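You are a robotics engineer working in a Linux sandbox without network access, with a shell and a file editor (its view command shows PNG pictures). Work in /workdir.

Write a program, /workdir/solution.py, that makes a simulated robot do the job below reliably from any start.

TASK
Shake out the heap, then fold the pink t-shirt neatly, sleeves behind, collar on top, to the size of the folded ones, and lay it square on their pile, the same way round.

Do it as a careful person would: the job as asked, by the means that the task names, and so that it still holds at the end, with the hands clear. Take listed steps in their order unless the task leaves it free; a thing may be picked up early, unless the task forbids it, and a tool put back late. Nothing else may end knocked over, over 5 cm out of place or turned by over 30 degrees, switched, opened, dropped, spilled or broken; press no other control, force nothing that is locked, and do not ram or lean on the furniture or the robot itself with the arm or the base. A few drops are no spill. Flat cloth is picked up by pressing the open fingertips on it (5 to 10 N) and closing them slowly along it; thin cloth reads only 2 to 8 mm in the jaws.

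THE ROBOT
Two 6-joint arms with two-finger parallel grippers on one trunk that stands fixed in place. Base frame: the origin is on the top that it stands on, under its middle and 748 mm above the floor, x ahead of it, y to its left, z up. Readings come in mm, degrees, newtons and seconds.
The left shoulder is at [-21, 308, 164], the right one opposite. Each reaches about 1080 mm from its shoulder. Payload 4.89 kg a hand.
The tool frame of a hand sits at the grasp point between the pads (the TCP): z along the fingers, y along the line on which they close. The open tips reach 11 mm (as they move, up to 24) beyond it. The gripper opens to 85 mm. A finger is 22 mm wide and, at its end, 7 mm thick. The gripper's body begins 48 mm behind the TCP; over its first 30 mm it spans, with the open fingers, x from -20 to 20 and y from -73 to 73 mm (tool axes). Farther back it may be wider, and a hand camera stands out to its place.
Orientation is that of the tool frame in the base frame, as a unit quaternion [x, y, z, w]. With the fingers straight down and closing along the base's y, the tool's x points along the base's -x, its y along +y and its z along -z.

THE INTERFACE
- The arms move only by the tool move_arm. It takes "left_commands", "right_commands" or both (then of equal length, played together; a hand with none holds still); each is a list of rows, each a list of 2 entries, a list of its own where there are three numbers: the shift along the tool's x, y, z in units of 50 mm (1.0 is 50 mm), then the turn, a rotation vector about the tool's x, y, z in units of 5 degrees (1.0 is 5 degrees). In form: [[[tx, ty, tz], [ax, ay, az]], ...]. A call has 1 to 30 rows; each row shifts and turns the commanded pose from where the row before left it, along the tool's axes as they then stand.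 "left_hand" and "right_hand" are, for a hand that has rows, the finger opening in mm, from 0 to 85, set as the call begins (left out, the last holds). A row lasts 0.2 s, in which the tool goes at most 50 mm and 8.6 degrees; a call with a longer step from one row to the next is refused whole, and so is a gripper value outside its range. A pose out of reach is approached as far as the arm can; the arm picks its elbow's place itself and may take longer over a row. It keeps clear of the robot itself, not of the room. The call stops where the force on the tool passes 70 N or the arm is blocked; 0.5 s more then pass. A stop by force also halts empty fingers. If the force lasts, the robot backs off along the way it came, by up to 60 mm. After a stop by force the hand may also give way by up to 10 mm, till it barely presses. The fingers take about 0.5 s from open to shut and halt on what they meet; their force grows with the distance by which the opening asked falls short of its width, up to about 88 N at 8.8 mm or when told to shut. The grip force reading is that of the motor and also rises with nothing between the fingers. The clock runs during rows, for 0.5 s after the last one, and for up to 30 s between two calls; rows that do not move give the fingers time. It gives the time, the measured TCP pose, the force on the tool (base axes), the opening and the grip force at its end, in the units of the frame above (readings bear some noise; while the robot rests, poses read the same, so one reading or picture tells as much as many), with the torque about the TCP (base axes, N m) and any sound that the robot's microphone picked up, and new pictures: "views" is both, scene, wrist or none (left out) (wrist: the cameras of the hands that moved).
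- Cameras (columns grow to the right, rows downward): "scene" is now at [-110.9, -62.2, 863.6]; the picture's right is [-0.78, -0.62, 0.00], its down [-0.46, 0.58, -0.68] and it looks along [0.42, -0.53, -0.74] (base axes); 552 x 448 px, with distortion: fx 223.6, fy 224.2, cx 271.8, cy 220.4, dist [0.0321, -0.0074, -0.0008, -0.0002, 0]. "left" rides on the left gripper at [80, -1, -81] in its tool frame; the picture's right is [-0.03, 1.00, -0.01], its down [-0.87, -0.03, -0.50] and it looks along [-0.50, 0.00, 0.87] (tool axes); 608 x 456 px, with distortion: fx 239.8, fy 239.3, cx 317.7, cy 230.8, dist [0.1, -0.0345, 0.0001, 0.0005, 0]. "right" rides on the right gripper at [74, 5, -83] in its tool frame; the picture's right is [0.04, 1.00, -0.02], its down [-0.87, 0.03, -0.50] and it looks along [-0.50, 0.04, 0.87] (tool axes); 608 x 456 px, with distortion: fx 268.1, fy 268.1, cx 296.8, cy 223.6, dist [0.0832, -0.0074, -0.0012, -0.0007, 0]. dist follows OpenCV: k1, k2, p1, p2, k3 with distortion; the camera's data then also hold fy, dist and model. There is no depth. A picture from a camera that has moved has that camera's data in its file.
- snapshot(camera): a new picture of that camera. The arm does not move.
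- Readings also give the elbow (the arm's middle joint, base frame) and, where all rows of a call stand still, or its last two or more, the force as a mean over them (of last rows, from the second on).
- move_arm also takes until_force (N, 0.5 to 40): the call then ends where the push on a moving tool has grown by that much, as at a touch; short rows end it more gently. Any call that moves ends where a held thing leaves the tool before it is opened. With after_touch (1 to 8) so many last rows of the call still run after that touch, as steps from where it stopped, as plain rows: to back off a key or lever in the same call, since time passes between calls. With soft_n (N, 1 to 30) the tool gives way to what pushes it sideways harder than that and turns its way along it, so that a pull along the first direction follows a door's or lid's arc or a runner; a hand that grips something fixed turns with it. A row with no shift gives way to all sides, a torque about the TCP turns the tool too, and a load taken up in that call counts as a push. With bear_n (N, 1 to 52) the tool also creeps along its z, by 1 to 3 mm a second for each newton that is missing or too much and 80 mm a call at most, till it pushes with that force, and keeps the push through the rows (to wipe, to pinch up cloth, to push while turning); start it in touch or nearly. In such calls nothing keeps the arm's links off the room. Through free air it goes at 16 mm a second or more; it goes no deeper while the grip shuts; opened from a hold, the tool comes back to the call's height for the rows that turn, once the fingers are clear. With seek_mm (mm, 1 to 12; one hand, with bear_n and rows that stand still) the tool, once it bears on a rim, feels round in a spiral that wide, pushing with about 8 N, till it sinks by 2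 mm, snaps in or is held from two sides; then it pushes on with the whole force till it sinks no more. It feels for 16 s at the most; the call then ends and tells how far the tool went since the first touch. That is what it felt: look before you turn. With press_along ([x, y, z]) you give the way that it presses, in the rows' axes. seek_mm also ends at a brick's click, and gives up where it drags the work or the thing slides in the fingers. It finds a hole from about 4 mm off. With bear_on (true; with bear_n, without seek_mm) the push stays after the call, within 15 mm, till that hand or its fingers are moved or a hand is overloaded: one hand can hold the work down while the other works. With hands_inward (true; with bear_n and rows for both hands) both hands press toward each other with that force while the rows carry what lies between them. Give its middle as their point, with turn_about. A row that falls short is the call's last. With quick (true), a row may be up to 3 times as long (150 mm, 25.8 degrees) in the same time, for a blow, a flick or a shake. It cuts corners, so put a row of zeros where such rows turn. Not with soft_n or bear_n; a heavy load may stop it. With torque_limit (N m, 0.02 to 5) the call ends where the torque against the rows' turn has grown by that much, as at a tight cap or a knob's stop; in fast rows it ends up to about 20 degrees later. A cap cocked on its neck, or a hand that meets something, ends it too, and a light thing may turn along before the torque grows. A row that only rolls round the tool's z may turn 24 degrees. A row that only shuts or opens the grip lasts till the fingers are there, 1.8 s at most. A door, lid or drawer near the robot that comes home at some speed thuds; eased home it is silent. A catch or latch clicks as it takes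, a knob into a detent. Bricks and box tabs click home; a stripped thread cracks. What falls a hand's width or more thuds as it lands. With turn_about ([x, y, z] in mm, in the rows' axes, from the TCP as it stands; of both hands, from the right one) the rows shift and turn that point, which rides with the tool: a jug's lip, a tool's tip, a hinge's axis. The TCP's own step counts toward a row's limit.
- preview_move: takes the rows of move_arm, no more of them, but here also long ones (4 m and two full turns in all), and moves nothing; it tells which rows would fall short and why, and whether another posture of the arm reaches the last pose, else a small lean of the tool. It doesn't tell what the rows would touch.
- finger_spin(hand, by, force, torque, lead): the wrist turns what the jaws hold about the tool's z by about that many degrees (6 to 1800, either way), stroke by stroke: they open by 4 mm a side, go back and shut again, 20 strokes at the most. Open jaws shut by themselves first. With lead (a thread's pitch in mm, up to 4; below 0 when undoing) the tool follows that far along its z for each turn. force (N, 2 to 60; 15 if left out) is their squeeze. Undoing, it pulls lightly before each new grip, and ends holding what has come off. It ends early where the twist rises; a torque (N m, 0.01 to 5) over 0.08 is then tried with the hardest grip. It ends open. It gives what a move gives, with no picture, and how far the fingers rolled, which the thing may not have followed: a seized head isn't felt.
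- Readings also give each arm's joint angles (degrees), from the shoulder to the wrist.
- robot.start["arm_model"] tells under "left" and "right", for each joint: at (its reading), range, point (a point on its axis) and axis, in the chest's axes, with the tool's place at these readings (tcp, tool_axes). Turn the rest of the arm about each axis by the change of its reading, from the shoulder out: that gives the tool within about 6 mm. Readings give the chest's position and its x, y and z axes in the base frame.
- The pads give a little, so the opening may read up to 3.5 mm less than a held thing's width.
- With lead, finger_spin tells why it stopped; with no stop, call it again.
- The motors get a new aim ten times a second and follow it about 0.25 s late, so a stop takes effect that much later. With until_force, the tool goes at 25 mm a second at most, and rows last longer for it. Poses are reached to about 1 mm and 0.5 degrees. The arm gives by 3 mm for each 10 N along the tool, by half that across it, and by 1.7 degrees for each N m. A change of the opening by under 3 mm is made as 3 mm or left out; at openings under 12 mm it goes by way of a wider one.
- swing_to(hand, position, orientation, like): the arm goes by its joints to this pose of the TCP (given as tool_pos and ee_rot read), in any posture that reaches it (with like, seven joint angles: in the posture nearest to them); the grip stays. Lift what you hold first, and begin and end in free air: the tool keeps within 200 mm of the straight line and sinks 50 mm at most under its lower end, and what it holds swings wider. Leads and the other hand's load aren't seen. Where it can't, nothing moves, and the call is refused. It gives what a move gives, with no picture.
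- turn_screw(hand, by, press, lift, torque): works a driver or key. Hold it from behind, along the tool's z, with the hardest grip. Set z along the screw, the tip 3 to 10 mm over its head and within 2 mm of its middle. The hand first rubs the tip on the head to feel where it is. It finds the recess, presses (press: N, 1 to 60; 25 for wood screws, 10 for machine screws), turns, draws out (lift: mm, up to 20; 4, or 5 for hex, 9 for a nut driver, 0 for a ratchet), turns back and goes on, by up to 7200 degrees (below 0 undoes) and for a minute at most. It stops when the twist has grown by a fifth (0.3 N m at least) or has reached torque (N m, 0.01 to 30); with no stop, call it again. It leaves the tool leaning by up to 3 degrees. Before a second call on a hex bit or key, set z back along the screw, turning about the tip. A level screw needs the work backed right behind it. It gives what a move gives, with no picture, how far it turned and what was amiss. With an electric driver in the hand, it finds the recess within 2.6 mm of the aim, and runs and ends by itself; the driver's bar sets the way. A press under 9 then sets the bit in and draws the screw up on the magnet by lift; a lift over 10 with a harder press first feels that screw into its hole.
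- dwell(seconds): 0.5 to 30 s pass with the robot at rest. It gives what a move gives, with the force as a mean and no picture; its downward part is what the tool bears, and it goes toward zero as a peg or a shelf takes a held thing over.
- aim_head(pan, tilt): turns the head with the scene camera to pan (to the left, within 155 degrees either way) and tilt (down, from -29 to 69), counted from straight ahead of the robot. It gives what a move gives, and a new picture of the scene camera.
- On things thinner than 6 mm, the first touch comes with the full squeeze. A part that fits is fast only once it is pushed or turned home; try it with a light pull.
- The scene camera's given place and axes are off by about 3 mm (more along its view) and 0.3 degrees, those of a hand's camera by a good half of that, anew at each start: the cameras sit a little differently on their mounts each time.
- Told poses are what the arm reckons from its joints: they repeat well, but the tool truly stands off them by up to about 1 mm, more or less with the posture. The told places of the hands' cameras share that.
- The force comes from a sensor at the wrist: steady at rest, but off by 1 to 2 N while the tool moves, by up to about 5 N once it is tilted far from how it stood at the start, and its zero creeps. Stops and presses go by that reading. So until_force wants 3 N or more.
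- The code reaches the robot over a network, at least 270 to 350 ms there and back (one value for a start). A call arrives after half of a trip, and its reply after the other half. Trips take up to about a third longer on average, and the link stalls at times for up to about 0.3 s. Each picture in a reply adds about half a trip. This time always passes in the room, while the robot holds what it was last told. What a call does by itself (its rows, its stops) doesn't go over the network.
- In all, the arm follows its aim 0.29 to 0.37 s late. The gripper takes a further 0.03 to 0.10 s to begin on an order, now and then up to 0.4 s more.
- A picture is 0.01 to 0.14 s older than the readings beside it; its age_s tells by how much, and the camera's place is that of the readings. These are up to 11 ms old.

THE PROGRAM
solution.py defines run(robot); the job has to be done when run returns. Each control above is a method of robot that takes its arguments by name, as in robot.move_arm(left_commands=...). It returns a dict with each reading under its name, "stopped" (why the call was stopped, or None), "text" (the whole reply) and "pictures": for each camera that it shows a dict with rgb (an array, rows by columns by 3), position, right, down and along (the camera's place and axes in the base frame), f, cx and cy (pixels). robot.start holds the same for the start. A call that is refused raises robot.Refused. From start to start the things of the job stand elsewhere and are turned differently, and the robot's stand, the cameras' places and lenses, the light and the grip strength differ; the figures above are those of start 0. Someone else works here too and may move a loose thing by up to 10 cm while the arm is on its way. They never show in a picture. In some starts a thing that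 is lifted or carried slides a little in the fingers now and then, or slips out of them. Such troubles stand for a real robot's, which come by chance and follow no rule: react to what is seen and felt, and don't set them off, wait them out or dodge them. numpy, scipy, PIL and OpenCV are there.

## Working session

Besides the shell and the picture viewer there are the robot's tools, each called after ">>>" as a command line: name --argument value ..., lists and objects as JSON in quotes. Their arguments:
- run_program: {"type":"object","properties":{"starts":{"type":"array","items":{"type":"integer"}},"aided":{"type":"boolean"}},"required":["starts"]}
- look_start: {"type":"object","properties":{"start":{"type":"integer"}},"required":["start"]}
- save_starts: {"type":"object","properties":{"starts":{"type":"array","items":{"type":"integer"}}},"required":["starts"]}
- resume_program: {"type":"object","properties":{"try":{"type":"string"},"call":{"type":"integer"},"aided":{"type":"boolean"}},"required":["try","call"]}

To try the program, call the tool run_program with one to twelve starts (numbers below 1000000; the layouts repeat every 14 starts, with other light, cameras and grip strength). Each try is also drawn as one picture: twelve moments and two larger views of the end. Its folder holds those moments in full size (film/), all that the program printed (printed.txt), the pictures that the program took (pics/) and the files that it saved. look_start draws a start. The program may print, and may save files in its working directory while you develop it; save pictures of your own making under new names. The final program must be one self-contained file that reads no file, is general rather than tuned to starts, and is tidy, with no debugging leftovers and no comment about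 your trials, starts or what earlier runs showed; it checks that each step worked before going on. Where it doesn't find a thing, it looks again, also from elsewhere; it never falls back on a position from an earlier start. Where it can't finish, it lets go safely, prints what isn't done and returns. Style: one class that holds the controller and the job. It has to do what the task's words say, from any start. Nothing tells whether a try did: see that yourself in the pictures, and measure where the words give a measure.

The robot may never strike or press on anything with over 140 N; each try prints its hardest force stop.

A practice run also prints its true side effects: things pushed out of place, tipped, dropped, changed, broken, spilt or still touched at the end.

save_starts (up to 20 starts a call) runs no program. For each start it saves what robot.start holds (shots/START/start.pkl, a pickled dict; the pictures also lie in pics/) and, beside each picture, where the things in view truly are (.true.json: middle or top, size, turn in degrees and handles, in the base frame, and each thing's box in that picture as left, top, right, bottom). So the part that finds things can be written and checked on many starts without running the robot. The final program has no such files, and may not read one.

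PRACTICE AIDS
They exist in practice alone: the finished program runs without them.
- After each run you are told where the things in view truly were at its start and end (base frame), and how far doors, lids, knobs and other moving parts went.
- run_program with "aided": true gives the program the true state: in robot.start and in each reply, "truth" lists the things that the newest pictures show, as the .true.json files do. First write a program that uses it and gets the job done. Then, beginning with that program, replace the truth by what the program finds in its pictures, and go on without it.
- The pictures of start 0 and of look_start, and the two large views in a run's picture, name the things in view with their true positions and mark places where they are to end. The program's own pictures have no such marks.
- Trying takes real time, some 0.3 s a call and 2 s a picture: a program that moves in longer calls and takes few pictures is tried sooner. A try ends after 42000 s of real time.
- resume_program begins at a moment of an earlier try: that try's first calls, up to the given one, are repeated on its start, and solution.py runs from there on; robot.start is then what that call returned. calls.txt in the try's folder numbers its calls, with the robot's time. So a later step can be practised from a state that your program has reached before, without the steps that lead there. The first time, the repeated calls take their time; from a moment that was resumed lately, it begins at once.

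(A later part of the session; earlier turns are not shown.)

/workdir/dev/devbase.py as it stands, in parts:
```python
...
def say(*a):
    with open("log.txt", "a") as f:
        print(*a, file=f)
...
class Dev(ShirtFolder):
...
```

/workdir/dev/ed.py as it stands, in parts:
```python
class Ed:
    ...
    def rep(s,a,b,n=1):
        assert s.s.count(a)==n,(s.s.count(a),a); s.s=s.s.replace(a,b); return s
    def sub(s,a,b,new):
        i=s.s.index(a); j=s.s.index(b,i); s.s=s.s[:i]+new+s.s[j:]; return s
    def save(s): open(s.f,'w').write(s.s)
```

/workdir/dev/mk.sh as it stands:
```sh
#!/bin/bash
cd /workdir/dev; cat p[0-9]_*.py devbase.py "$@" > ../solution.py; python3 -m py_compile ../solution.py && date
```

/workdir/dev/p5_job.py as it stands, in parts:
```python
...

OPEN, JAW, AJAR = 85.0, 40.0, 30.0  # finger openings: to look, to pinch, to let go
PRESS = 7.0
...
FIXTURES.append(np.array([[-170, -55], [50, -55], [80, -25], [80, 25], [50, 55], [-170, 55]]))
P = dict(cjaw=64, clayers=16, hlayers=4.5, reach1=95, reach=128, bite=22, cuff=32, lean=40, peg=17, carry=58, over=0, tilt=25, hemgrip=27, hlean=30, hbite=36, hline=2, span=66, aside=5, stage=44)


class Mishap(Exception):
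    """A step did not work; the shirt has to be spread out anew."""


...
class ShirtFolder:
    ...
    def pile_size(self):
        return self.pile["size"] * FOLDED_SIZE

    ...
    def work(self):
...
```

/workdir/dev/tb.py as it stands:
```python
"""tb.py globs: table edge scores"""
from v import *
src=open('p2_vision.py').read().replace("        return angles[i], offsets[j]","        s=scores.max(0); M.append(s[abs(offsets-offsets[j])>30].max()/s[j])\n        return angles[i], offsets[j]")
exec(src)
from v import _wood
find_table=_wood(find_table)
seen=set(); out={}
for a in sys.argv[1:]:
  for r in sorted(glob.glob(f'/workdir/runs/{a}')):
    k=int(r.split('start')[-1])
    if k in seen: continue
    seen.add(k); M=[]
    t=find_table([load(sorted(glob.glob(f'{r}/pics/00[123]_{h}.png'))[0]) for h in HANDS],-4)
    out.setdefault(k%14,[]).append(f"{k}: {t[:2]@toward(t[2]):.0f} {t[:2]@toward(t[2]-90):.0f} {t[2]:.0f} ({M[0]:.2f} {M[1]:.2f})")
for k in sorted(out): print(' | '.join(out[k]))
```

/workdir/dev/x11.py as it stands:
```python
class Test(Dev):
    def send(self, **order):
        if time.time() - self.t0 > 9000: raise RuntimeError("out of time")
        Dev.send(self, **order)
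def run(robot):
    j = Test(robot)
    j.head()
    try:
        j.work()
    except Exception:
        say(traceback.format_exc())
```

```bash
cd /workdir/dev; sed -n 341,660p p5_job.py
```

```text
            self.press(spots)
            # Closing fingers grow longer, so wide ones close in two goes.
            for opening in (P["stage"], 0) if jaw > P["stage"] + 8 else (0,):
                self.move({hand: [self.pose(hand)] for hand in spots}, opening=opening, bear_n=PRESS)
            spots = {hand: spot for hand, spot in spots.items() if not self.holds(hand)}
            if not spots:
                return
            self.move({hand: [self.pose(hand) + vec(0, 0, 50, 0, 0, 0)] for hand in spots})
            self.move({hand: [self.pose(hand)] for hand in spots}, opening=jaw)
        raise Mishap("a pinch caught no cloth")

    def carry(self, paths, first, last, **options):
        """Follow a stretch of the paths, and make sure that the cloth came along."""
        self.move({hand: path[first:last] for hand, path in paths.items()}, **options)
        if not all(self.holds(hand) for hand in paths):
            raise Mishap("the cloth slipped from the fingers")

    def let_go(self, paths):
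        self.move({hand: [self.pose(hand), self.pose(hand), *path[-2:]] for hand, path in paths.items()},
                  step=25.0, opening=AJAR)

    def trail(self, cloth, grip, stops, jaw=JAW):
        """Pinch the cloth with the right hand, draw it through these places and let go."""
        self.travel({"left": LEFT_PARKED})
        path = grip + [vec(stop, grip[1][3:]) for stop in stops]
        paths = self.plan([path + self.parting(path[-1], unit((stops[-1] - stops[-2])[:2]))])
        self.pinch(paths, cloth, jaw)
        self.carry(paths, 2, -2, step=35.0)
        self.let_go(paths)
        self.shirt, self.collar = to_world(self.place, [HEM[0] / 2, 0]), None

    def runway(self):
        """Places through which a hanging shirt is laid down at full length on the free part of the table."""
        return [vec(to_world(self.place, [x, 0]), self.floor + height)
                for x, height in ((-300, 540), (-420, 500), (-290, 330), (-50, 60), (80, 14))]

    def put_down(self):
        """Trail what the hands still hold up onto the free part of the table, and let go."""
        shut = {hand: self.pose(hand) for hand in HANDS if self.reading[f"{hand}_finger_gap"] < 15}
        held = [pose[:3] for hand, pose in shut.items() if self.holds(hand) and pose[2] > self.floor + 35]
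        if held:
            anchor = np.mean(held, axis=0)
            stops = [vec(anchor[:2], 430), vec(to_world(self.place, [-380, 0]), 430), vec(self.place[:2], self.floor + 30)]
            with contextlib.suppress(Mishap):
                self.move({hand: [self.ease(hand, vec(pose[:3] + stop - anchor, pose[3], 0, 0)) for stop in stops]
                           for hand, pose in shut.items()}, step=30.0)
        with contextlib.suppress(Mishap):
            self.move({hand: [self.pose(hand)] * 3 + [self.rise(hand, 150)] for hand in HANDS}, opening=JAW)

    # ------------------------------------------------------------ spreading

    def draw_out(self):
        """Pull the heap along the table by the corner that sticks out of it farthest."""
        cloth = self.look()
        ring = cloth["outline"]
        spokes = ring - cloth["middle"]
        point, outward = edge_at(ring, np.argmax(np.linalg.norm(spokes, axis=1) + 0.3 * spokes @ toward(30)))
        above, on = self.grip_poses(point, heading(outward), 37)
        pull = to_world(self.table, vec(-230, to_frame(self.table, point)[1] + min(520, 400 - point[1]))) - on[:2]
        outset = 156 * toward(heading(pull) - np.clip(wrap(heading(pull) - heading(point - cloth["middle"])) - 55, 0, 20))
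        self.trail(cloth, [above, on], on[:3] + [vec(outset, 70), vec(0.88 * pull, 70), vec(pull, 14)])
        self.shirt = on[:2] + pull - 230 * unit(pull)

    def free_edge(self, cloth):
        """The points of the cloth's outline that a hand can get at."""
        ring = cloth["outline"]
        clearance = ndimage.map_coordinates(self.clearance(), ((ring - MAP_ORIGIN) / CELL).T, order=0)
        local = to_frame(self.table, ring)
        free = (clearance > 50) & (local[:, 0] < -DOOR_ROOM) & (local[:, 1] > 30)
        free &= distance.cdist(ring, [foot[:2] for foot in ARM_FOOT.values()]).min(axis=1) > 240
        if free.sum() < 20:
            raise GiveUp("the shirt lies where the hands can't get at it")
        return ring[free]

    def hang(self, cloth):
        """Let the shirt hang from its left end and lay it down; what hung lowest then lies farthest to the left."""
        ring, points = cloth["outline"], self.free_edge(cloth)
        for point in points[np.argsort(points @ toward(self.place[2]))][::len(points) // 4]:
            grip = self.grip_poses(point, heading(edge_at(ring, nearest(ring, point))[1]), 32)
            with contextlib.suppress(NoWay):
                return self.trail(cloth, grip, [vec(point, 250)] + self.runway())
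        raise GiveUp("the shirt lies where the hands can't lift it")

    def shake_out(self, cloth, holds, place, flip, peg):
        """Lift the shirt by two places on one end, shake it, and lay it down with that end at a place."""
        mirror, liftings, layings = vec(1, -1 if flip else 1), [], []
        lopsided = (holds[0][2] + holds[1][2])[1] * mirror[1]
        slack = max(np.linalg.norm(holds[0][2] - holds[1][2]) - np.linalg.norm(holds[0][0] - holds[1][0]), 0) / 2 + 6
        for point, facing, spot in holds:
            above, on = self.grip_poses(point, facing, peg)
            liftings.append([above, on, above + vec(-60 * toward(facing), 134, 0, 0, 0)])
            x, y = spot * mirror - [peg / 2, 0]
            y += 2 * np.sign(y)
            laying = [vec(to_world(place, [x - back, y - aside * lopsided]), self.floor + height, place[2] + 90 + 180 * flip, 0, 0)
                      for back, aside, height in ((210, 0.5, min(525 + x, 490)), (450, 0.6, 435 + x),
                                                  (360, 0.9, 358 + x), (130, 1, 53), (0, 0, 14))]
            sagging = laying[0] - vec(slack * np.sign(y) * toward(place[2] + 90), 0, 0, 0, 0)
            layings.append([sagging] + laying + self.parting(laying[-1], toward(place[2])))
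        paths = self.plan(*joined(liftings, layings))
        self.pinch(paths, cloth)
        self.carry(paths, 2, -7)
        # The hands part until the edge between them is straight, and keep that distance.
        self.carry(paths, -7, -6, step=5.0, until_force=5)
        if self.reading["stopped"]:
            for hand, path in paths.items():
                path[-7:, :2] += self.pose(hand)[:2] - path[-7, :2] + 3 * unit(path[-8, :2] - path[-7, :2])
        dips = vec(1, 1, 0, 0, 1, 1, 0, 0)[:, None] * vec(0, 0, 80, 0, 0, 0)
        self.carry({hand: path[-7] - dips for hand, path in paths.items()}, 0, None, step=140.0, quick=True)
        self.carry(paths, -6, -2, step=35.0)
        self.let_go(paths)
        self.shirt, self.collar = to_world(place, [HEM[0] / 2, 0]), place

    def shake_by_tips(self, cloth):
        holds = far_holds(cloth["outline"], self.free_edge(cloth), self.place[2])
        if np.linalg.norm(holds[0][0] - holds[1][0]) < 250:
            raise NoWay("the shirt is too bunched up for two hands")
        self.shake_out(cloth, holds, self.place, False, JAW / 2)
        self.collar = None

    def shake_by_hem(self, cloth, neck, face_up):
        """Shake the shirt by its hem; it is turned over if that is needed and the arms can swing so far."""
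        swing = abs(wrap(self.place[2] + 180 * face_up - neck[2]))
        foot = vec(to_world(self.place, [HEM[0], 0]), self.place[2] + 180)
        self.shake_out(cloth, hem_holds(cloth["outline"], neck), foot, face_up != (swing > 120), 22)
        self.collar = self.place

    def shake_by_shoulders(self, cloth, neck, face_up, wide):
        """Shake the shirt by its shoulders and lay it on its face."""
        holds = shoulder_holds(cloth["outline"], neck, *((P["reach"], -25) if wide else (P["reach1"], 0)))
        self.shake_out(cloth, holds, self.place, face_up, P["peg"])

    def find_neck(self, ring):
        """The frame of the shirt's neck, if its outline shows it."""
        misfit, frame = find_sleeve(ring)
        if misfit > 4.5 and self.collar is not None:
            misfit, frame = find_collar(ring, self.collar)
        self.note("sleeve", misfit=misfit, frame=frame)
        return frame if misfit <= 4.5 else None

    def spread(self):
        """Shake the shirt out until it lies flat on its face: by the shoulders, and by the hem where that is not enough."""
        openers = itertools.cycle([self.hang] * 2 + [self.shake_by_tips] * 2)
        lays = 0  # how often in a row it has been laid down by a known end
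        for _ in range(24):
            cloth = self.look()
            ring, face_up = cloth["outline"], cloth["print"] > 600
            try:
                if 0 < lays < 9 and cloth["area"] > 100000 and not face_up:
                    self.collar, body, sleeves = judge_spread(ring, self.collar[2])
                    self.note("flat", frame=self.collar, flaw=body, sleeves=sleeves)
                    flat = body < 2 + 2 * lays
                    astray = np.linalg.norm(to_world(self.collar, SPREAD) - to_world(self.place, SPREAD), axis=1).max()
                    if flat and sleeves < 9 * lays and astray < 65:
                        return
                    if flat or lays % 3:
                        self.shake_by_shoulders(cloth, self.collar, False, wide=True)
                    else:
                        self.shake_by_hem(cloth, self.collar, False)
                elif lays < 5 and (neck := self.find_neck(ring)) is not None:
                    laid = self.collar is not None and abs(wrap(neck[2] - self.place[2])) < 90
                    self.shake_by_shoulders(cloth, neck, face_up or not laid, wide=False)
                elif not lays and (neck := find_hem(ring)) is not None:
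                    self.note("hem")
                    self.shake_by_hem(cloth, neck, face_up)
                else:
                    next(openers)(cloth)
            except NoWay:
                self.hang(cloth)
            lays = 0 if self.collar is None else lays + 1
        raise GiveUp("the shirt would not lie flat")

    # ------------------------------------------------------------ folding

    def fold(self, cloth, grips, line, inward, height, lean, thickness=2.0):
        """Carry two places on the cloth's edge, each with its bite, over a line given by a point and the way across."""
        paths, jaw = [], max(JAW, grips[0][1] + 6)
        for point, bite in grips:
            cramped = max(to_frame(self.table, point + (bite - jaw / 2) * inward)[0] + DOOR_ROOM, 0)
            above, on = self.grip_poses(point - cramped * toward(self.table[2]), heading(-inward), bite, thickness, jaw)
            arm = (line - on[:2]) @ inward
            arc = ((0.34, 0.45 * arm, 0.2), (0.9, 0.75 * arm, 0.5), (1.6, 0.45 * arm, 0.85), (2, 0, 1))
            path = [above, on] + [vec(on[:4] + vec(share * arm * inward, max(rise, height), 0), tilt * lean * inward)
                                  for share, rise, tilt in arc]
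            paths.append(path + self.parting(path[-1], inward))
        paths = self.plan(paths)
        self.pinch(paths, cloth, jaw)
        self.carry(paths, 2, -2, step=30.0)
        self.let_go(paths)

    def fold_side(self, side):
        """Fold one side in, with its sleeve: first the left one as the shirt lies, then the right."""
        cloth, angle = self.look(), self.collar[2]
        width, stations = self.pile_size()[1], np.arange(50, 200, 10)
        frame = settle(cloth["outline"], angle, stations, turn=False)
        local = to_frame(frame, cloth["outline"]) * [1, side]
        # The middle of the strip that is to be: as the sides would have it, and as the collar would.
        middles = [0 if side > 0 else np.median(sides_at(local, stations)[1]) + width / 2]
        misfit, collar = find_collar(cloth["outline"], self.collar)
        if misfit < 4:
            middles.append(side * to_frame(frame, collar[:2])[1])
        # Pinching draws the shirt toward the hands, and the line with it.
        line = np.mean(middles) + width / 2 + (5 if side > 0 else 11)
        x, sleeve = local[np.argmax(local @ [-1, 1]), 0] + P["hemgrip"], local[local[:, 0] > 300]
        grips = [(sleeve[np.argmax(sleeve[:, 1])], P["cuff"]), (vec(x, sides_at(local, [x + 8])[0]), P["bite"])]
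        self.fold(cloth, [(to_world(frame, point * [1, side]), bite) for point, bite in grips],
                  to_world(frame, [0, side * line]), -side * toward(angle + 90), 16, P["lean"])
        edge = sides_at(to_frame(frame, self.look()["outline"]) * [1, side], np.arange(20, 390, 60))
        self.note("side", line=line, edge=edge[0], width=edge[0] - edge[1])
        if np.ptp(edge[0]) > 24 or abs(np.median(edge[0]) - line) > 25:
            raise Mishap("a side did not fold in straight")

    def fold_in_half(self):
        """Lay the collar end over onto the hem."""
        cloth = self.look()
        ring = cloth["outline"]
        frame = settle(ring, self.collar[2], np.arange(40, 380, 10))
        grips = [(ring[nearest(ring, to_world(frame, [-HEM[0] - 10, y]))], P["hbite"]) for y in (P["span"], -P["span"])]
        length = np.mean([to_frame(frame, point)[0] for point, _ in grips])
        self.note("strip", frame=frame, length=length)
        self.fold(cloth, grips, to_world(frame, [length / 2 + P["hline"], 0]), -toward(frame[2]), 24, P["hlean"], P["hlayers"])
        self.collar, self.shirt = vec(frame[:2], wrap(frame[2] + 180)), to_world(frame, [length / 4, 0])
        self.look(12)

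    def stack(self):
        """Lift the folded shirt by the corners of its open end and drape it on the pile."""
        self.measure_pile()
        cloth = self.look(12)
        ring = hull(cloth["outline"])
        packet, pile = settle(ring, self.collar[2], np.arange(30, 170, 10)), self.pile["frame"]
        local, back, liftings, layings = to_frame(packet, ring), -toward(packet[2]), [], []
        start = 3 - (self.pile_size()[0] + local[:, 0].max()) / 2
        self.note("packet", frame=packet, length=local[:, 0].max(), sides=sides_at(local, np.arange(20, 200, 40)))
        fault = judge_folded(cloth, self.floor + 24, packet, self.pile_size() + [0, 8])[1]
        if fault:
            raise Mishap(f"the folded shirt was {fault}")
        for y in (P["span"], -P["span"]):
            length = local[np.abs(local[:, 1] - y) < 10, 0].max()
            hang = length - 0.75 * P["carry"]
            above, on = self.grip_poses(to_world(packet, [length, y]), packet[2], P["carry"], P["clayers"], P["cjaw"])
            held = vec(to_world(packet, [hang + 15, y]), on[2:4], 0, 0)
            liftings.append([above, on, held + vec(0.3 * hang * back, 0.6 * hang, 0, 0, 0), held + vec(0.7 * hang * back, hang + 100, 0, 0, 0)])
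            drape = [vec(to_world(pile, [start + hang * s * (1.3 - 0.3 * s) + P["over"] * (1 - s), y - P["aside"]]),
                         self.pile["z"] + 16 + hang * (1 - s) * (1 + 0.3 * s), on[3] + pile[2] - packet[2], s * P["tilt"] * toward(pile[2]))
                     for s in np.linspace(0, 1, 8)]
            layings.append([drape[0] + vec(0, 0, 55, 0, 0, 0), *drape, *self.parting(drape[-1], toward(pile[2]))])
        paths = self.plan(*joined(liftings, layings))
        self.pinch(paths, cloth, P["cjaw"])
        if self.setbacks < 3 and min(self.reading[f"{hand}_finger_gap"] for hand in HANDS) < 4.5:
            raise Mishap("a pinch did not catch all the layers")
        self.carry(paths, 2, 4, step=30.0)
        self.carry(paths, 4, -10, step=25.0)
        self.carry(paths, -10, -6, step=20.0)
        self.carry(paths, -6, -2, step=20.0)
        self.let_go(paths)

    def pat(self):
        """Pat the shirt smooth with the open fingers, wherever the arm has room for it."""
        self.travel({"left": vec(350, 250, 430, -90, 0, 0), "right": vec(350, -50, 430, 90, 0, 0)})
        self.travel({"left": LEFT_PARKED, "right": vec(350, -50, 300, 0, 0, 0)}, opening=OPEN)
        yaw, up = (self.pile["frame"][2] + 45) % 90 - 45, vec(0, 0, 55, 0, 0, 0)
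        frame = vec(to_world(self.pile["frame"], [-120, 0]), yaw)
        pats = [vec(to_world(frame, spot), self.pile["z"] + 16, yaw, 25 * toward(yaw))
                for spot in itertools.product((-52, 0, 52), (-20, 20))]
        path = [pose for on in pats if self.strain("right", on)[0] == 0 for pose in (on + up, on, on, on + up)]
        if path:
            self.travel({"right": path[0] + up})
            with contextlib.suppress(Mishap):
                self.move({"right": path}, step=22.0)

    def inspect(self):
        """Make sure that the shirt lies neatly on the pile; the hands end clear of it."""
        cloth, goal = self.pink_on_pile(), self.pile_box()
        if cloth is None:
            raise Mishap("the shirt did not stay on the pile")
        box, fault = judge_folded(cloth, self.pile["z"] + 36, self.pile["frame"], goal[1] - goal[0])
        self.note("final", off=box - goal, fault=fault)
        if fault or np.abs(box - goal).max() > 22:
            raise Mishap(f"on the pile, the shirt was {fault or 'out of line'}")

    def clear_pile(self):
        """Lift the pink shirt off the pile again, by a shallow pinch where it covers the pile well."""
        cloth = self.pink_on_pile()
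        if cloth is None:
            return
        covered = MAP[morph(cloth["mask"] & self.pile_mask(), cv2.MORPH_ERODE, 28)]
        if len(covered) == 0:
            return
        on = vec(covered[nearest(covered, self.shirt)], self.pile["z"] + 30, 90, 0, 0)
        self.trail(dict(cloth, confirmed=True), [on + vec(0, 0, 90, 0, 0, 0), on], [on[:3] + [60, 0, 190]] + self.runway(), AJAR)

    # ------------------------------------------------------------ the whole job

    def work(self):
        steps = [("drawn out", self.draw_out), ("shaken out", self.spread),
                 ("folded on one side", lambda: self.fold_side(1)), ("folded on the other", lambda: self.fold_side(-1)),
                 ("folded in half", self.fold_in_half), ("laid on the pile", self.stack), ("patted smooth", self.pat),
                 ("found to lie square on the pile", self.inspect)]
        done = moves = 0
        try:
            self.survey()
            while done < len(steps):
                try:
                    steps[done][1]()
                    done += 1
                except Moved:
                    moves += 1
                    if moves > 12:
                        raise GiveUp("the shirt keeps being moved") from None
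                except Mishap as mishap:
                    self.note("MISHAP", what=str(mishap))
                    self.setbacks += 1
                    if self.setbacks > 5:
                        raise
                    self.put_down()
                    if steps[done][1] in (self.stack, self.pat, self.inspect):
                        self.clear_pile()
                    done = 1
        except (Mishap, GiveUp) as reason:
            self.put_down()
            print(f"Not done ({reason}). The pink t-shirt is not: " + ", ".join(name for name, _ in steps[done:]) + ".")
```

```bash
cd /workdir/dev; cat sm.py; python3 sm.py '020_*'; python3 tb.py '020*' | tail -15; ls ../ | head -30
```

```text
"""sm.py glob: short summary of notes, pinches and troubles"""
import sys,glob,re
for f in sorted(glob.glob(f'/workdir/runs/{sys.argv[1]}/log.txt'),key=lambda f:(f.split('_start')[0],int(re.search(r'start(\d+)',f).group(1)))):
    L=open(f).read().split('\n'); out=[]; inf=float('inf'); nan=float('nan')
    for i,l in enumerate(L):
        m=re.match(r'\[(\d+) t=([\d.]+)',l); n=re.match(r'NOTE (\d+) (\w+) (.*)',l)
        if m:
            if "_hand': 0" in l:
                g=[re.search(r'(left|right) .* gap ([\d.]+) ([\d.]+)',x) for x in L[i+1:i+3]]
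                out.append(f"{m.group(1)}:"+','.join(x.group(2) for x in g if x))
            if 'STOP' in l: out.append('TAUT' if 'as was asked' in l else m.group(1)+':'+l[l.index('STOP'):][:100])
        elif n:
            d=eval(n.group(3)); t=n.group(2)
            if t=='flat': out.append(f"F{d['flaw']:.0f}/{d.get('sleeves',0):.0f}")
            elif t=='sleeve': out.append(f"S{d['misfit']:.1f}")
            elif t in('strip','packet'): out.append(f"{t}{d['length']:.0f}")
            elif t=='plan' and d['cost']>400: out.append(f"plan{d['cost']:.0f}")
            elif t not in ('plan','look','hover','pile','side'): out.append(f"[{t} {n.group(3)[:110]}]")
        elif 'stops so far' in l or 'TEXT stopped in' in l: pass
        elif 'TEXT' in l or re.match(r'\S*(Error|Mishap|GiveUp|Moved)',l): out.append('<'+l.strip().replace('out of reach, approached as far as the arm can','OOR').replace('<run_path>.','')[:90]+'>')
    print(f.split('/')[-2],' '.join(out))
020_start100 17:4.1 S3.1
020_start101 17:2.7 S2.9
020_start102 15:4.0 S2.7
020_start103 14:2.4 S2.8
020_start104 15:3.2 S2.9
020_start105 15:2.4 S2.9
020_start106 15:4.0 S2.6
020_start107 15:2.9 S2.7
020_start108 14:3.5 S2.3
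020_start109 14:3.7 S2.8
020_start110 18:2.7 S2.6
020_start111 14:3.1 S2.7
100: 712 472 6 (0.63 0.10)
101: 740 500 -7 (0.36 0.03)
102: 680 472 -2 (0.47 0.21)
103: 696 492 -3 (0.45 0.33)
104: 736 576 -4 (0.39 0.12)
105: 704 480 2 (0.51 0.06)
106: 744 644 -3 (0.39 0.36)
107: 696 476 -2 (0.46 0.05)
108: 688 480 4 (0.48 0.22)
109: 588 512 6 (0.24 0.05)
110: 668 516 -2 (0.47 0.17)
111: 728 556 -5 (0.39 0.06)
__pycache__
dev
pics
runs
shots
solution.py
start0
tmp
```

```bash
cd /workdir/dev; cat ed.py; mkdir -p old/pre021; cp p[0-9]_*.py old/pre021/; grep -n 'P\[' p5_job.py | cut -c1-60 | wc -l; grep -ln 'P\[\|P\.update' *.py; cat dryall.sh; cat fo.py; cat fv.py
```

```text
class Ed:
    def __init__(s,f): s.f=f; s.s=open(f).read()
    def rep(s,a,b,n=1):
        assert s.s.count(a)==n,(s.s.count(a),a); s.s=s.s.replace(a,b); return s
    def sub(s,a,b,new):
        i=s.s.index(a); j=s.s.index(b,i); s.s=s.s[:i]+new+s.s[j:]; return s
    def save(s): open(s.f,'w').write(s.s)
16
dry.py
dry3.py
p2_vision.py
p3_shapes.py
p5_job.py
x1.py
x10.py
x12.py
x2.py
x3.py
x4.py
x5.py
x6.py
x7.py
x9.py
#!/bin/bash
cd /workdir/dev; export OMP_NUM_THREADS=1; (python3 dry.py 0 1 2 3 4 5 6 > /workdir/tmp/o1 2>&1 &  python3 dry.py 7 8 9 10 11 12 13 > /workdir/tmp/o2 2>&1; wait); bash dsum.sh
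from v import *
ims=[]
for f in sorted(sum([glob.glob(f'/workdir/runs/{a}/n*final.pkl') for a in sys.argv[1:]],[])):
    d=pickle.load(open(f.replace('final','view'),'rb')); s=d['state']; p=s['pile']; m=to_world(p['frame'],[-110,0])
    cl=find_pink(d['pics'],p['z']+22,morph(fill(to_world(p['frame'],FOLDED*p['size'])),cv2.MORPH_DILATE,60))
    o=outline(morph(cl['mask'],cv2.MORPH_OPEN,6)); lo=to_frame(p['frame'],o); top=vec(lo[:,0].max(),(lo[:,1].max()+lo[:,1].min())/2,0); mis,col=find_collar(lo,top)
    L,W=p['size']*FOLDED_SIZE+[5,10]; box,fault=judge_folded(cl,p['frame'],vec(L,W))
    c=Canvas(d['pics'][0],p['z']+22,x=(m[0]-160,m[0]+160),y=(m[1]-160,m[1]+160),mm=1.1); c.line(o); c.text(f[22:30]+f' {mis:.1f} {col[1]-top[1]:.0f} {col[2]:.0f}'); c.text(str((box-[[-L,-W/2],[0,W/2]]).round().astype(int).ravel())+fault,1); c.dot(to_world(p['frame'],col[:2])); ims.append(c)
mont(ims,5)
"""fv.py run...: last pile view with the pile's outline"""
from v import *
ims=[]
mm=float(os.environ.get('MM',0.9))
for a in sys.argv[1:]:
  for r in sorted(glob.glob(f'/workdir/runs/{a}')):
    fs=sorted(glob.glob(r+'/n*view.pkl'))
    if not fs: continue
    d=pickle.load(open(fs[-1],'rb')); s=d['state']; p=s['pile']
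    if int(os.path.basename(fs[-1])[1:4])<int(os.environ.get('MIN',20)): continue
    m=to_world(p['frame'],[-110,0])
    c=Canvas(d['pics'][int(os.environ.get('K',0))],s['floor']+float(os.environ.get('Z',50)),x=(m[0]-200*mm,m[0]+200*mm),y=(m[1]-200*mm,m[1]+200*mm),mm=mm)
    c.line(to_world(p['frame'],FOLDED*p['size']))
    for t in d['truth'] or []:
        if 'pink' in t['name']:
            for i,q in enumerate(t.get('own_corners',[])): c.dot(q,(255,255,0),str(i),2)
    c.text(r.split('/')[-1]); ims.append(c)
mont(ims,int(os.environ.get('COLS',3)))
```

```bash
cd /workdir/dev; grep -n '\bP\[\|P\.update' dry.py dry3.py p2_vision.py p3_shapes.py | cut -c1-200; python3 - <<'E'
from ed import Ed
e=Ed('p5_job.py')
e.sub('OPEN, JAW, AJAR','LEANS =','''OPEN, WIDE, JAW, AJAR = 85.0, 64.0, 40.0, 30.0  # finger openings: to look, to pinch many layers or few, to let go
PRESS = 7.0  # N with which the fingertips bear on the cloth
DOOR_ROOM = 80.0  # an upright hand keeps this far from the table's far edge
HALF_SPAN = 66.0  # the hands hold the narrow, folded shirt this far from its middle
''')
e.sub('P = dict(','\n\nclass Mishap','')
e.rep('(P["stage"], 0) if jaw > P["stage"] + 8 else (0,)','(JAW + 4, 0) if jaw >= WIDE else (0,)')
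e.rep('*((P["reach"], -25) if wide else (P["reach1"], 0))','*((128, -25) if wide else (95, 0))')
e.rep('face_up, P["peg"])','face_up, peg=17)')
e.rep('face_up != (swing > 120), 22)','face_up != (swing > 120), peg=22)')
e.rep('self.place, False, JAW / 2)','self.place, False, peg=20)')
e.rep('P["hemgrip"]','27').rep('P["cuff"]','32').rep('P["bite"]','22')
e.rep('16, P["lean"])','height=16, lean=40)')
e.rep('P["hbite"]','36').rep('(P["span"], -P["span"])','(HALF_SPAN, -HALF_SPAN)',2)
e.rep('P["hline"]','2').rep('24, P["hlean"], P["hlayers"])','height=24, lean=30, thickness=4.5)')
e.rep('0.75 * P["carry"]','0.75 * bite').rep('P["carry"], P["clayers"], P["cjaw"])','bite, thickness=16, jaw=WIDE)')
e.rep(' + P["over"] * (1 - s), y - P["aside"]]',', y - 5]').rep('P["tilt"]','25').rep('P["cjaw"]','WIDE')
e.rep('        start = 3 - (self.pile_size()[0] + local[:, 0].max()) / 2\n','        start, bite = 3 - (self.pile_size()[0] + local[:, 0].max()) / 2, WIDE - 6\n')
e.save()
E
grep -n '\bP\[' p5_job.py; sed -n 1,20p p5_job.py; ./mk.sh x11.py; END=1 ./dryall.sh 2>&1 | tail -20
```

```text
dry.py:7:P.update(eval(os.environ.get('PP', '{}')))
dry3.py:2:P.update(span=68, tilt=35, carry=28, over=0)


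# ---------------------------------------------------------------- the job

OPEN, WIDE, JAW, AJAR = 85.0, 64.0, 40.0, 30.0  # finger openings: to look, to pinch many layers or few, to let go
PRESS = 7.0  # N with which the fingertips bear on the cloth
DOOR_ROOM = 80.0  # an upright hand keeps this far from the table's far edge
HALF_SPAN = 66.0  # the hands hold the narrow, folded shirt this far from its middle
LEANS = np.array([vec(0, 0)] + [lean * toward(way) for lean in (10, 21, 33, 45) for way in range(0, 360, 30)])
LEFT_PARKED = vec(30, 120, 680, 0, 0, 0)
LOOKOUTS = [(vec(320, 120, 500, 0, 27, 0), vec(373, -330, 500, 0, 18, 0)),
            (vec(330, 40, 430, 0, 30, 0), vec(400, -480, 480, 0, 10, 0)),
            (vec(400, 260, 520, 0, 20, 0), vec(400, -150, 520, 0, 10, 0))]
FIXTURES = [np.array([[-40, y - 102], [165, y - 102], [165, y + 102], [-40, y + 102]]) for y in (420, -420)]
FIXTURES.append(np.array([[-170, -55], [50, -55], [80, -25], [80, 25], [50, 55], [-170, 55]]))


class Mishap(Exception):
    """A step did not work; the shirt has to be spread out anew."""

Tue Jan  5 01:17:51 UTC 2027
Traceback (most recent call last):; File "/workdir/dev/dry.py", line 7, in <module>; P.update(eval(os.environ.get('PP', '{}'))); ^;NameError: name 'P' is not defined;Traceback (most recent call last):; File "/workdir/dev/dry.py", line 7, in <module>; P.update(eval(os.environ.get('PP', '{}'))); ^;NameError: name 'P' is not defined;
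```

```bash
cd /workdir/dev; sed -i '/^P.update/d' dry.py; END=1 ./dryall.sh 2>&1 | tail -20; cat x11.py | head -3; cat > x14.py <<'E'
def run(robot):
    j = Dev(robot)
    try:
        j.work()
    except Exception:
        say(traceback.format_exc())
E
./mk.sh x11.py
```

```text
start 0 [ 330. -220. -108.]; fold 92/7; stack 191/7; trail 10/0; ;
start 1 [ 340. -220. -105.]; fold 94/7; stack 454/84; W carry stack 8 29 ; trail 10/0; ;
start 2 [ 320. -220. -111.]; fold 95/6; stack 420/17; W carry stack 1 33 ; W let_go let_go 1 33 ; trail 22/0; ;
start 3 [ 350. -260. -114.]; fold 97/8; stack 165/6; trail 15/0; ;
start 4 [ 330. -230. -105.]; fold 95/8; stack 380/45; W carry stack 4 39 ; trail 10/0; ;
start 5 [ 340. -200. -108.]; fold 95/6; stack 389/10; trail 30/0; ;
start 6 [ 380. -320. -108.]; fold 254/9; stack 134/2; trail 10/0; ;
start 7 [ 340. -230. -105.]; fold 92/8; stack 355/30; W carry stack 2 33 ; trail 10/0; ;
start 8 [ 390. -290. -105.]; fold 137/9; stack 209/17; W let_go let_go 2 46 ; trail 10/0; ;
start 9 [ 330. -220. -108.]; fold 92/7; stack 285/8; trail 10/0; ;
start 10 [ 340. -240. -105.]; fold 96/8; stack 184/7; trail 10/0; ;
start 11 [ 300. -240. -96.]; fold 244/95; W pinch fold 3 15 ; W press pinch 3 27 ; W pinch fold 3 27 ; W carry fold 2 42 ; stack 497/46; W carry stack 4 28 ; W let_go let_go 3 32 ; trail 19/0; ;
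start 12 [ 320. -240. -102.]; fold 98/8; stack 338/17; trail 19/0; ;
start 13 [ 310. -220. -120.]; fold 88/5; stack 208/19; W carry stack 1 39 ; trail 39/0; ;
class Test(Dev):
    def send(self, **order):
        if time.time() - self.t0 > 9000: raise RuntimeError("out of time")
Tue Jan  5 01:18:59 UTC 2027
```

```bash
cd /workdir/dev; sed -i '/j.head()/d' x11.py; ./mk.sh x11.py
```

```text
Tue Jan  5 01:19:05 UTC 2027
```

>>> run_program --starts '[112,113,114,115,116,117,118,119,120,123,124,125]'

```text
start 112: the program ran to its end; ended at 748 s after 204 calls; force stops 0; side effects: none; picture: runs/021_start112/film.png
truly, at the start (base frame, mm): pink t-shirt middle [313.0, -429.0, 23.0], its own corners (two of the hem, then the upper outer ends) [[319.0, -508.0, -7.0], [309.0, -435.0, -7.0], [410.0, -377.0, -7.0], [237.0, -485.0, -7.0]], the middle of its top edge [334.0, -344.0, -3.0], 20% lying open
truly, at the end (base frame, mm): pink t-shirt middle [109.0, 172.0, 39.0], its own corners (two of the hem, then the upper outer ends) [[203.0, 199.0, 38.0], [189.0, 144.0, 33.0], [134.0, 224.0, 44.0], [100.0, 162.0, 31.0]], the middle of its top edge [215.0, 173.0, 29.0], 26% lying open; folded yellow t-shirt middle [125.0, 172.0, 17.0]; folded purple t-shirt middle [109.0, 178.0, 0.0]

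start 113: the program ran to its end; ended at 356 s after 98 calls; force stops 0; side effects: none; picture: runs/021_start113/film.png
truly, at the start (base frame, mm): pink t-shirt middle [371.0, -324.0, 28.0], its own corners (two of the hem, then the upper outer ends) [[369.0, -403.0, -2.0], [366.0, -330.0, -2.0], [473.0, -282.0, -3.0], [289.0, -372.0, -3.0]], the middle of its top edge [400.0, -242.0, 1.0], 21% lying open
truly, at the end (base frame, mm): pink t-shirt middle [83.0, 221.0, 48.0], its own corners (two of the hem, then the upper outer ends) [[163.0, 269.0, 43.0], [172.0, 202.0, 45.0], [65.0, 215.0, 59.0], [69.0, 259.0, 40.0]], the middle of its top edge [191.0, 218.0, 41.0], 27% lying open; folded yellow t-shirt middle [96.0, 221.0, 24.0]; folded purple t-shirt middle [102.0, 216.0, 6.0]

start 114: the program ran to its end; ended at 349 s after 92 calls; force stops 0; side effects: none; picture: runs/021_start114/film.png
truly, at the start (base frame, mm): pink t-shirt middle [406.0, -269.0, 28.0], its own corners (two of the hem, then the upper outer ends) [[429.0, -345.0, -2.0], [404.0, -276.0, -2.0], [491.0, -198.0, -3.0], [344.0, -340.0, -3.0]], the middle of its top edge [409.0, -182.0, 1.0], 21% lying open
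truly, at the end (base frame, mm): pink t-shirt middle [130.0, 197.0, 49.0], its own corners (two of the hem, then the upper outer ends) [[175.0, 289.0, 53.0], [210.0, 218.0, 50.0], [142.0, 220.0, 51.0], [81.0, 226.0, 50.0]], the middle of its top edge [205.0, 261.0, 41.0], 26% lying open; folded yellow t-shirt middle [135.0, 199.0, 25.0]; folded purple t-shirt middle [144.0, 198.0, 6.0]

start 115: the program ran to its end; ended at 449 s after 122 calls; force stops 0; side effects: none; picture: runs/021_start115/film.png
truly, at the start (base frame, mm): pink t-shirt middle [396.0, -392.0, 25.0], its own corners (two of the hem, then the upper outer ends) [[393.0, -472.0, -5.0], [391.0, -399.0, -5.0], [498.0, -352.0, -6.0], [314.0, -440.0, -6.0]], the middle of its top edge [426.0, -311.0, -2.0], 20% lying open; folded yellow t-shirt middle [183.0, 161.0, 23.0]; folded purple t-shirt middle [186.0, 153.0, 3.0]
truly, at the end (base frame, mm): pink t-shirt middle [172.0, 170.0, 44.0], its own corners (two of the hem, then the upper outer ends) [[273.0, 161.0, 46.0], [224.0, 108.0, 39.0], [212.0, 195.0, 52.0], [182.0, 193.0, 38.0]], the middle of its top edge [274.0, 129.0, 36.0], 27% lying open; folded yellow t-shirt middle [184.0, 161.0, 22.0]; folded purple t-shirt middle [186.0, 153.0, 3.0]

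start 116: the program ran to its end; ended at 434 s after 118 calls; force stops 0; side effects: none; picture: runs/021_start116/film.png
truly, at the start (base frame, mm): pink t-shirt middle [305.0, -340.0, 32.0], its own corners (two of the hem, then the upper outer ends) [[322.0, -417.0, 1.0], [302.0, -347.0, 1.0], [394.0, -274.0, 1.0], [238.0, -407.0, 1.0]], the middle of its top edge [313.0, -253.0, 5.0], 21% lying open
truly, at the end (base frame, mm): pink t-shirt middle [93.0, 212.0, 51.0], its own corners (two of the hem, then the upper outer ends) [[176.0, 233.0, 51.0], [177.0, 191.0, 49.0], [113.0, 217.0, 45.0], [73.0, 287.0, 51.0]], the middle of its top edge [196.0, 206.0, 42.0], 26% lying open; folded yellow t-shirt middle [101.0, 213.0, 29.0]; folded purple t-shirt middle [106.0, 207.0, 9.0]

start 117: the program ran to its end; ended at 320 s after 83 calls; force stops 0; side effects: none; picture: runs/021_start117/film.png
truly, at the start (base frame, mm): pink t-shirt middle [375.0, -337.0, 30.0], its own corners (two of the hem, then the upper outer ends) [[378.0, -416.0, -1.0], [372.0, -344.0, -1.0], [475.0, -290.0, -1.0], [297.0, -390.0, -1.0]], the middle of its top edge [400.0, -254.0, 3.0], 21% lying open; folded yellow t-shirt middle [126.0, 185.0, 28.0]
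truly, at the end (base frame, mm): pink t-shirt middle [122.0, 183.0, 48.0], its own corners (two of the hem, then the upper outer ends) [[180.0, 249.0, 43.0], [202.0, 220.0, 45.0], [104.0, 226.0, 47.0], [132.0, 176.0, 50.0]], the middle of its top edge [211.0, 246.0, 40.0], 26% lying open; folded yellow t-shirt middle [127.0, 185.0, 26.0]; folded purple t-shirt middle [135.0, 185.0, 7.0]

start 118: the program ran to its end; ended at 396 s after 108 calls; force stops 0; side effects: none; picture: runs/021_start118/film.png
truly, at the start (base frame, mm): pink t-shirt middle [345.0, -441.0, 24.0], its own corners (two of the hem, then the upper outer ends) [[362.0, -518.0, -6.0], [343.0, -448.0, -6.0], [436.0, -377.0, -7.0], [278.0, -506.0, -7.0]], the middle of its top edge [355.0, -355.0, -3.0], 21% lying open; folded yellow t-shirt middle [197.0, 39.0, 22.0]; folded purple t-shirt middle [203.0, 33.0, 2.0]
truly, at the end (base frame, mm): pink t-shirt middle [191.0, 36.0, 44.0], its own corners (two of the hem, then the upper outer ends) [[285.0, 66.0, 37.0], [273.0, -9.0, 40.0], [162.0, -19.0, 40.0], [186.0, 91.0, 40.0]], the middle of its top edge [294.0, 24.0, 34.0], 26% lying open; folded yellow t-shirt middle [198.0, 39.0, 21.0]; folded purple t-shirt middle [203.0, 33.0, 2.0]

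start 119: the program ran to its end; ended at 358 s after 103 calls; force stops 0; side effects: none; picture: runs/021_start119/film.png
truly, at the start (base frame, mm): pink t-shirt middle [423.0, -299.0, 26.0], its own corners (two of the hem, then the upper outer ends) [[422.0, -379.0, -5.0], [419.0, -306.0, -5.0], [524.0, -256.0, -5.0], [343.0, -349.0, -5.0]], the middle of its top edge [450.0, -217.0, -1.0], 21% lying open
truly, at the end (base frame, mm): pink t-shirt middle [87.0, 216.0, 43.0], its own corners (two of the hem, then the upper outer ends) [[170.0, 255.0, 44.0], [180.0, 187.0, 33.0], [96.0, 239.0, 44.0], [54.0, 197.0, 39.0]], the middle of its top edge [186.0, 221.0, 33.0], 27% lying open; folded yellow t-shirt middle [101.0, 212.0, 21.0]; folded purple t-shirt middle [107.0, 207.0, 3.0]
Not done (the fingers met nothing). The pink t-shirt is not: found to lie square on the pile.

start 120: the program ran to its end; ended at 362 s after 96 calls; force stops 0; side effects: none; picture: runs/021_start120/film.png
truly, at the start (base frame, mm): pink t-shirt middle [303.0, -522.0, 27.0], its own corners (two of the hem, then the upper outer ends) [[319.0, -599.0, -4.0], [301.0, -529.0, -4.0], [394.0, -459.0, -4.0], [235.0, -587.0, -4.0]], the middle of its top edge [314.0, -435.0, 0.0], 20% lying open; folded purple t-shirt middle [177.0, 98.0, 5.0]
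truly, at the end (base frame, mm): pink t-shirt middle [166.0, 83.0, 45.0], its own corners (two of the hem, then the upper outer ends) [[143.0, 185.0, 50.0], [214.0, 162.0, 41.0], [147.0, 83.0, 50.0], [92.0, 17.0, 46.0]], the middle of its top edge [182.0, 184.0, 37.0], 27% lying open; folded yellow t-shirt middle [176.0, 102.0, 24.0]; folded purple t-shirt middle [178.0, 98.0, 4.0]

start 123: the program ran to its end; ended at 347 s after 96 calls; force stops 0; side effects: none; picture: runs/021_start123/film.png
truly, at the start (base frame, mm): pink t-shirt middle [305.0, -324.0, 28.0], its own corners (two of the hem, then the upper outer ends) [[330.0, -399.0, -2.0], [303.0, -331.0, -2.0], [387.0, -250.0, -2.0], [245.0, -397.0, -2.0]], the middle of its top edge [305.0, -237.0, 2.0], 21% lying open
truly, at the end (base frame, mm): pink t-shirt middle [5.0, 180.0, 50.0], its own corners (two of the hem, then the upper outer ends) [[97.0, 209.0, 46.0], [95.0, 165.0, 56.0], [2.0, 217.0, 48.0], [-5.0, 186.0, 41.0]], the middle of its top edge [111.0, 183.0, 64.0], 24% lying open; folded yellow t-shirt middle [10.0, 183.0, 25.0]; folded purple t-shirt middle [17.0, 178.0, 6.0]

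start 124: the program ran to its end; ended at 309 s after 87 calls; force stops 0; side effects: none; picture: runs/021_start124/film.png
truly, at the start (base frame, mm): pink t-shirt middle [273.0, -410.0, 22.0], its own corners (two of the hem, then the upper outer ends) [[268.0, -489.0, -8.0], [269.0, -417.0, -8.0], [377.0, -373.0, -8.0], [190.0, -455.0, -8.0]], the middle of its top edge [306.0, -330.0, -4.0], 21% lying open
truly, at the end (base frame, mm): pink t-shirt middle [37.0, 184.0, 42.0], its own corners (two of the hem, then the upper outer ends) [[134.0, 210.0, 54.0], [112.0, 151.0, 38.0], [30.0, 177.0, 36.0], [29.0, 235.0, 39.0]], the middle of its top edge [134.0, 163.0, 32.0], 26% lying open; folded yellow t-shirt middle [44.0, 179.0, 19.0]; folded purple t-shirt middle [49.0, 172.0, 0.0]

start 125: the program ran to its end; ended at 334 s after 92 calls; force stops 0; side effects: none; picture: runs/021_start125/film.png
truly, at the start (base frame, mm): pink t-shirt middle [283.0, -414.0, 28.0], its own corners (two of the hem, then the upper outer ends) [[312.0, -488.0, -2.0], [282.0, -421.0, -2.0], [361.0, -336.0, -2.0], [227.0, -490.0, -2.0]], the middle of its top edge [278.0, -327.0, 2.0], 21% lying open
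truly, at the end (base frame, mm): pink t-shirt middle [186.0, 204.0, 49.0], its own corners (two of the hem, then the upper outer ends) [[239.0, 280.0, 48.0], [260.0, 235.0, 56.0], [196.0, 217.0, 54.0], [148.0, 228.0, 45.0]], the middle of its top edge [274.0, 255.0, 43.0], 25% lying open; folded yellow t-shirt middle [192.0, 204.0, 25.0]; folded purple t-shirt middle [200.0, 203.0, 6.0]
```

```bash
cd /workdir/dev; python3 sm.py '021_*'; COLS=4 python3 fv.py '021_*'
```

```text
021_start112 15:3.1 S3.0 23:2.4,1.9 F18/25 34:2.4,1.9 F-3/17 44:2.4,2.4 52:1.9,2.9 strip423 59:4.3,3.6 packet222 73:7.9,4.8 [final {'off': [[5, -4], [21, -6]], 'fault': 'not square'}] [MISHAP {'what': 'on the pile, the shirt was not square'}] 101:2.4 S7.1 110:2.4 S9.9 119:2.9 S9.2 128:4.3,4.0 S3.0 139:1.9,2.4 S2.4 150:1.9,2.4 F-1/4 161:1.9,2.4 169:1.9,2.9 strip423 176:3.1,4.0 packet215 191:6.0,6.0 [final {'off': [[-7, -7], [1, 1]], 'fault': ''}]
021_start113 16:3.2 S2.8 24:2.0,2.0 F-2/26 34:2.4,2.0 F-2/21 45:2.0,2.0 F-2/18 56:2.0,2.4 64:2.0,2.4 strip422 72:3.2,3.2 packet213 plan413 85:4.8,6.4 [final {'off': [[3, -7], [2, 4]], 'fault': ''}]
021_start114 15:2.4 S2.8 22:2.0,1.5 F4/23 32:0.9,1.5 F24/31 42:1.5,2.0 F3/24 52:2.0,2.0 59:2.0,2.7 strip426 66:2.0,3.2 packet219 79:6.8,6.8 [final {'off': [[7, -5], [-2, 7]], 'fault': ''}]
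021_start115 16:2.6 S3.0 24:2.6,1.9 F32/17 35:1.9,1.9 Finf/14 46:1.9,1.9 Finf/26 57:1.6,1.6 TAUT F22/15 68:1.9,1.9 F-5/12 79:1.9,2.6 88:1.9,1.9 strip422 96:2.9,2.9 packet214 109:7.7,4.5 [final {'off': [[-8, -2], [9, -2]], 'fault': ''}]
021_start116 15:3.2 S2.6 22:2.0,2.0 Finf/33 33:2.0,1.6 Finf/17 43:2.0,2.0 F15/20 54:1.6,1.6 F2/44 65:1.2,1.6 F-4/22 76:2.0,2.0 84:2.8,3.2 strip422 91:3.6,2.8 packet211 105:6.8,6.8 [final {'off': [[1, -4], [3, -2]], 'fault': ''}]
021_start117 14:3.7 S2.4 22:1.9,1.9 F11/21 32:1.9,1.9 F-3/5 42:1.9,2.5 49:2.8,2.5 strip420 57:4.7,4.7 packet212 70:8.4,5.6 [final {'off': [[6, 2], [12, 2]], 'fault': ''}]
021_start118 15:3.3 S3.0 22:1.5,2.1 F19/31 32:2.1,1.5 F16/18 43:2.1,1.5 F18/11 54:2.1,2.1 F8/25 64:2.1,3.3 72:2.1,3.3 strip423 80:5.1,4.8 packet207 95:7.5,6.0 [final {'off': [[1, -3], [0, -5]], 'fault': ''}]
021_start119 16:3.6 S2.8 24:2.4,2.0 F8/20 34:2.0,2.0 F4/6 44:2.4,2.8 52:2.0,2.8 strip421 60:2.8,5.2 packet211 74:8.4,7.6 [final {'off': [[-3, -9], [1, 15]], 'fault': 'of the wrong size'}] [MISHAP {'what': 'on the pile, the shirt was of the wrong size'}]
021_start120 15:4.0 S2.9 23:2.0,2.0 F18/37 34:2.4,2.0 F12/11 45:2.0,2.8 F7/15 55:2.0,2.8 63:2.4,2.8 strip422 70:2.0,3.6 packet214 83:6.8,6.4 [final {'off': [[8, -4], [12, 2]], 'fault': ''}]
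021_start123 15:2.9 S2.6 23:1.9,1.6 F24/24 33:1.9,1.6 F17/8 43:1.9,1.6 F2/13 53:1.9,3.6 61:1.9,2.4 strip420 69:2.9,4.0 packet211 plan451 82:7.6,7.6 <TEXT right hand OOR: row 5 (row 5: the arm would meet the robot's body; short by 13.0 mm a> [final {'off': [[6, -2], [-1, -6]], 'fault': ''}]
021_start124 16:3.5 S3.1 24:2.5,2.0 F9/29 35:2.0,2.0 F2/17 45:2.5,2.5 53:2.5,2.8 strip421 61:5.2,4.0 packet213 74:8.5,6.8 [final {'off': [[2, -3], [4, 6]], 'fault': ''}]
021_start125 14:3.6 S2.6 21:2.3,2.1 F3/26 32:2.7,2.1 F1/28 42:2.1,2.1 F2/8 52:2.1,2.3 59:2.1,2.7 strip416 66:4.8,3.6 packet198 79:7.6,6.7 [final {'off': [[5, 5], [8, -6]], 'fault': ''}]
```

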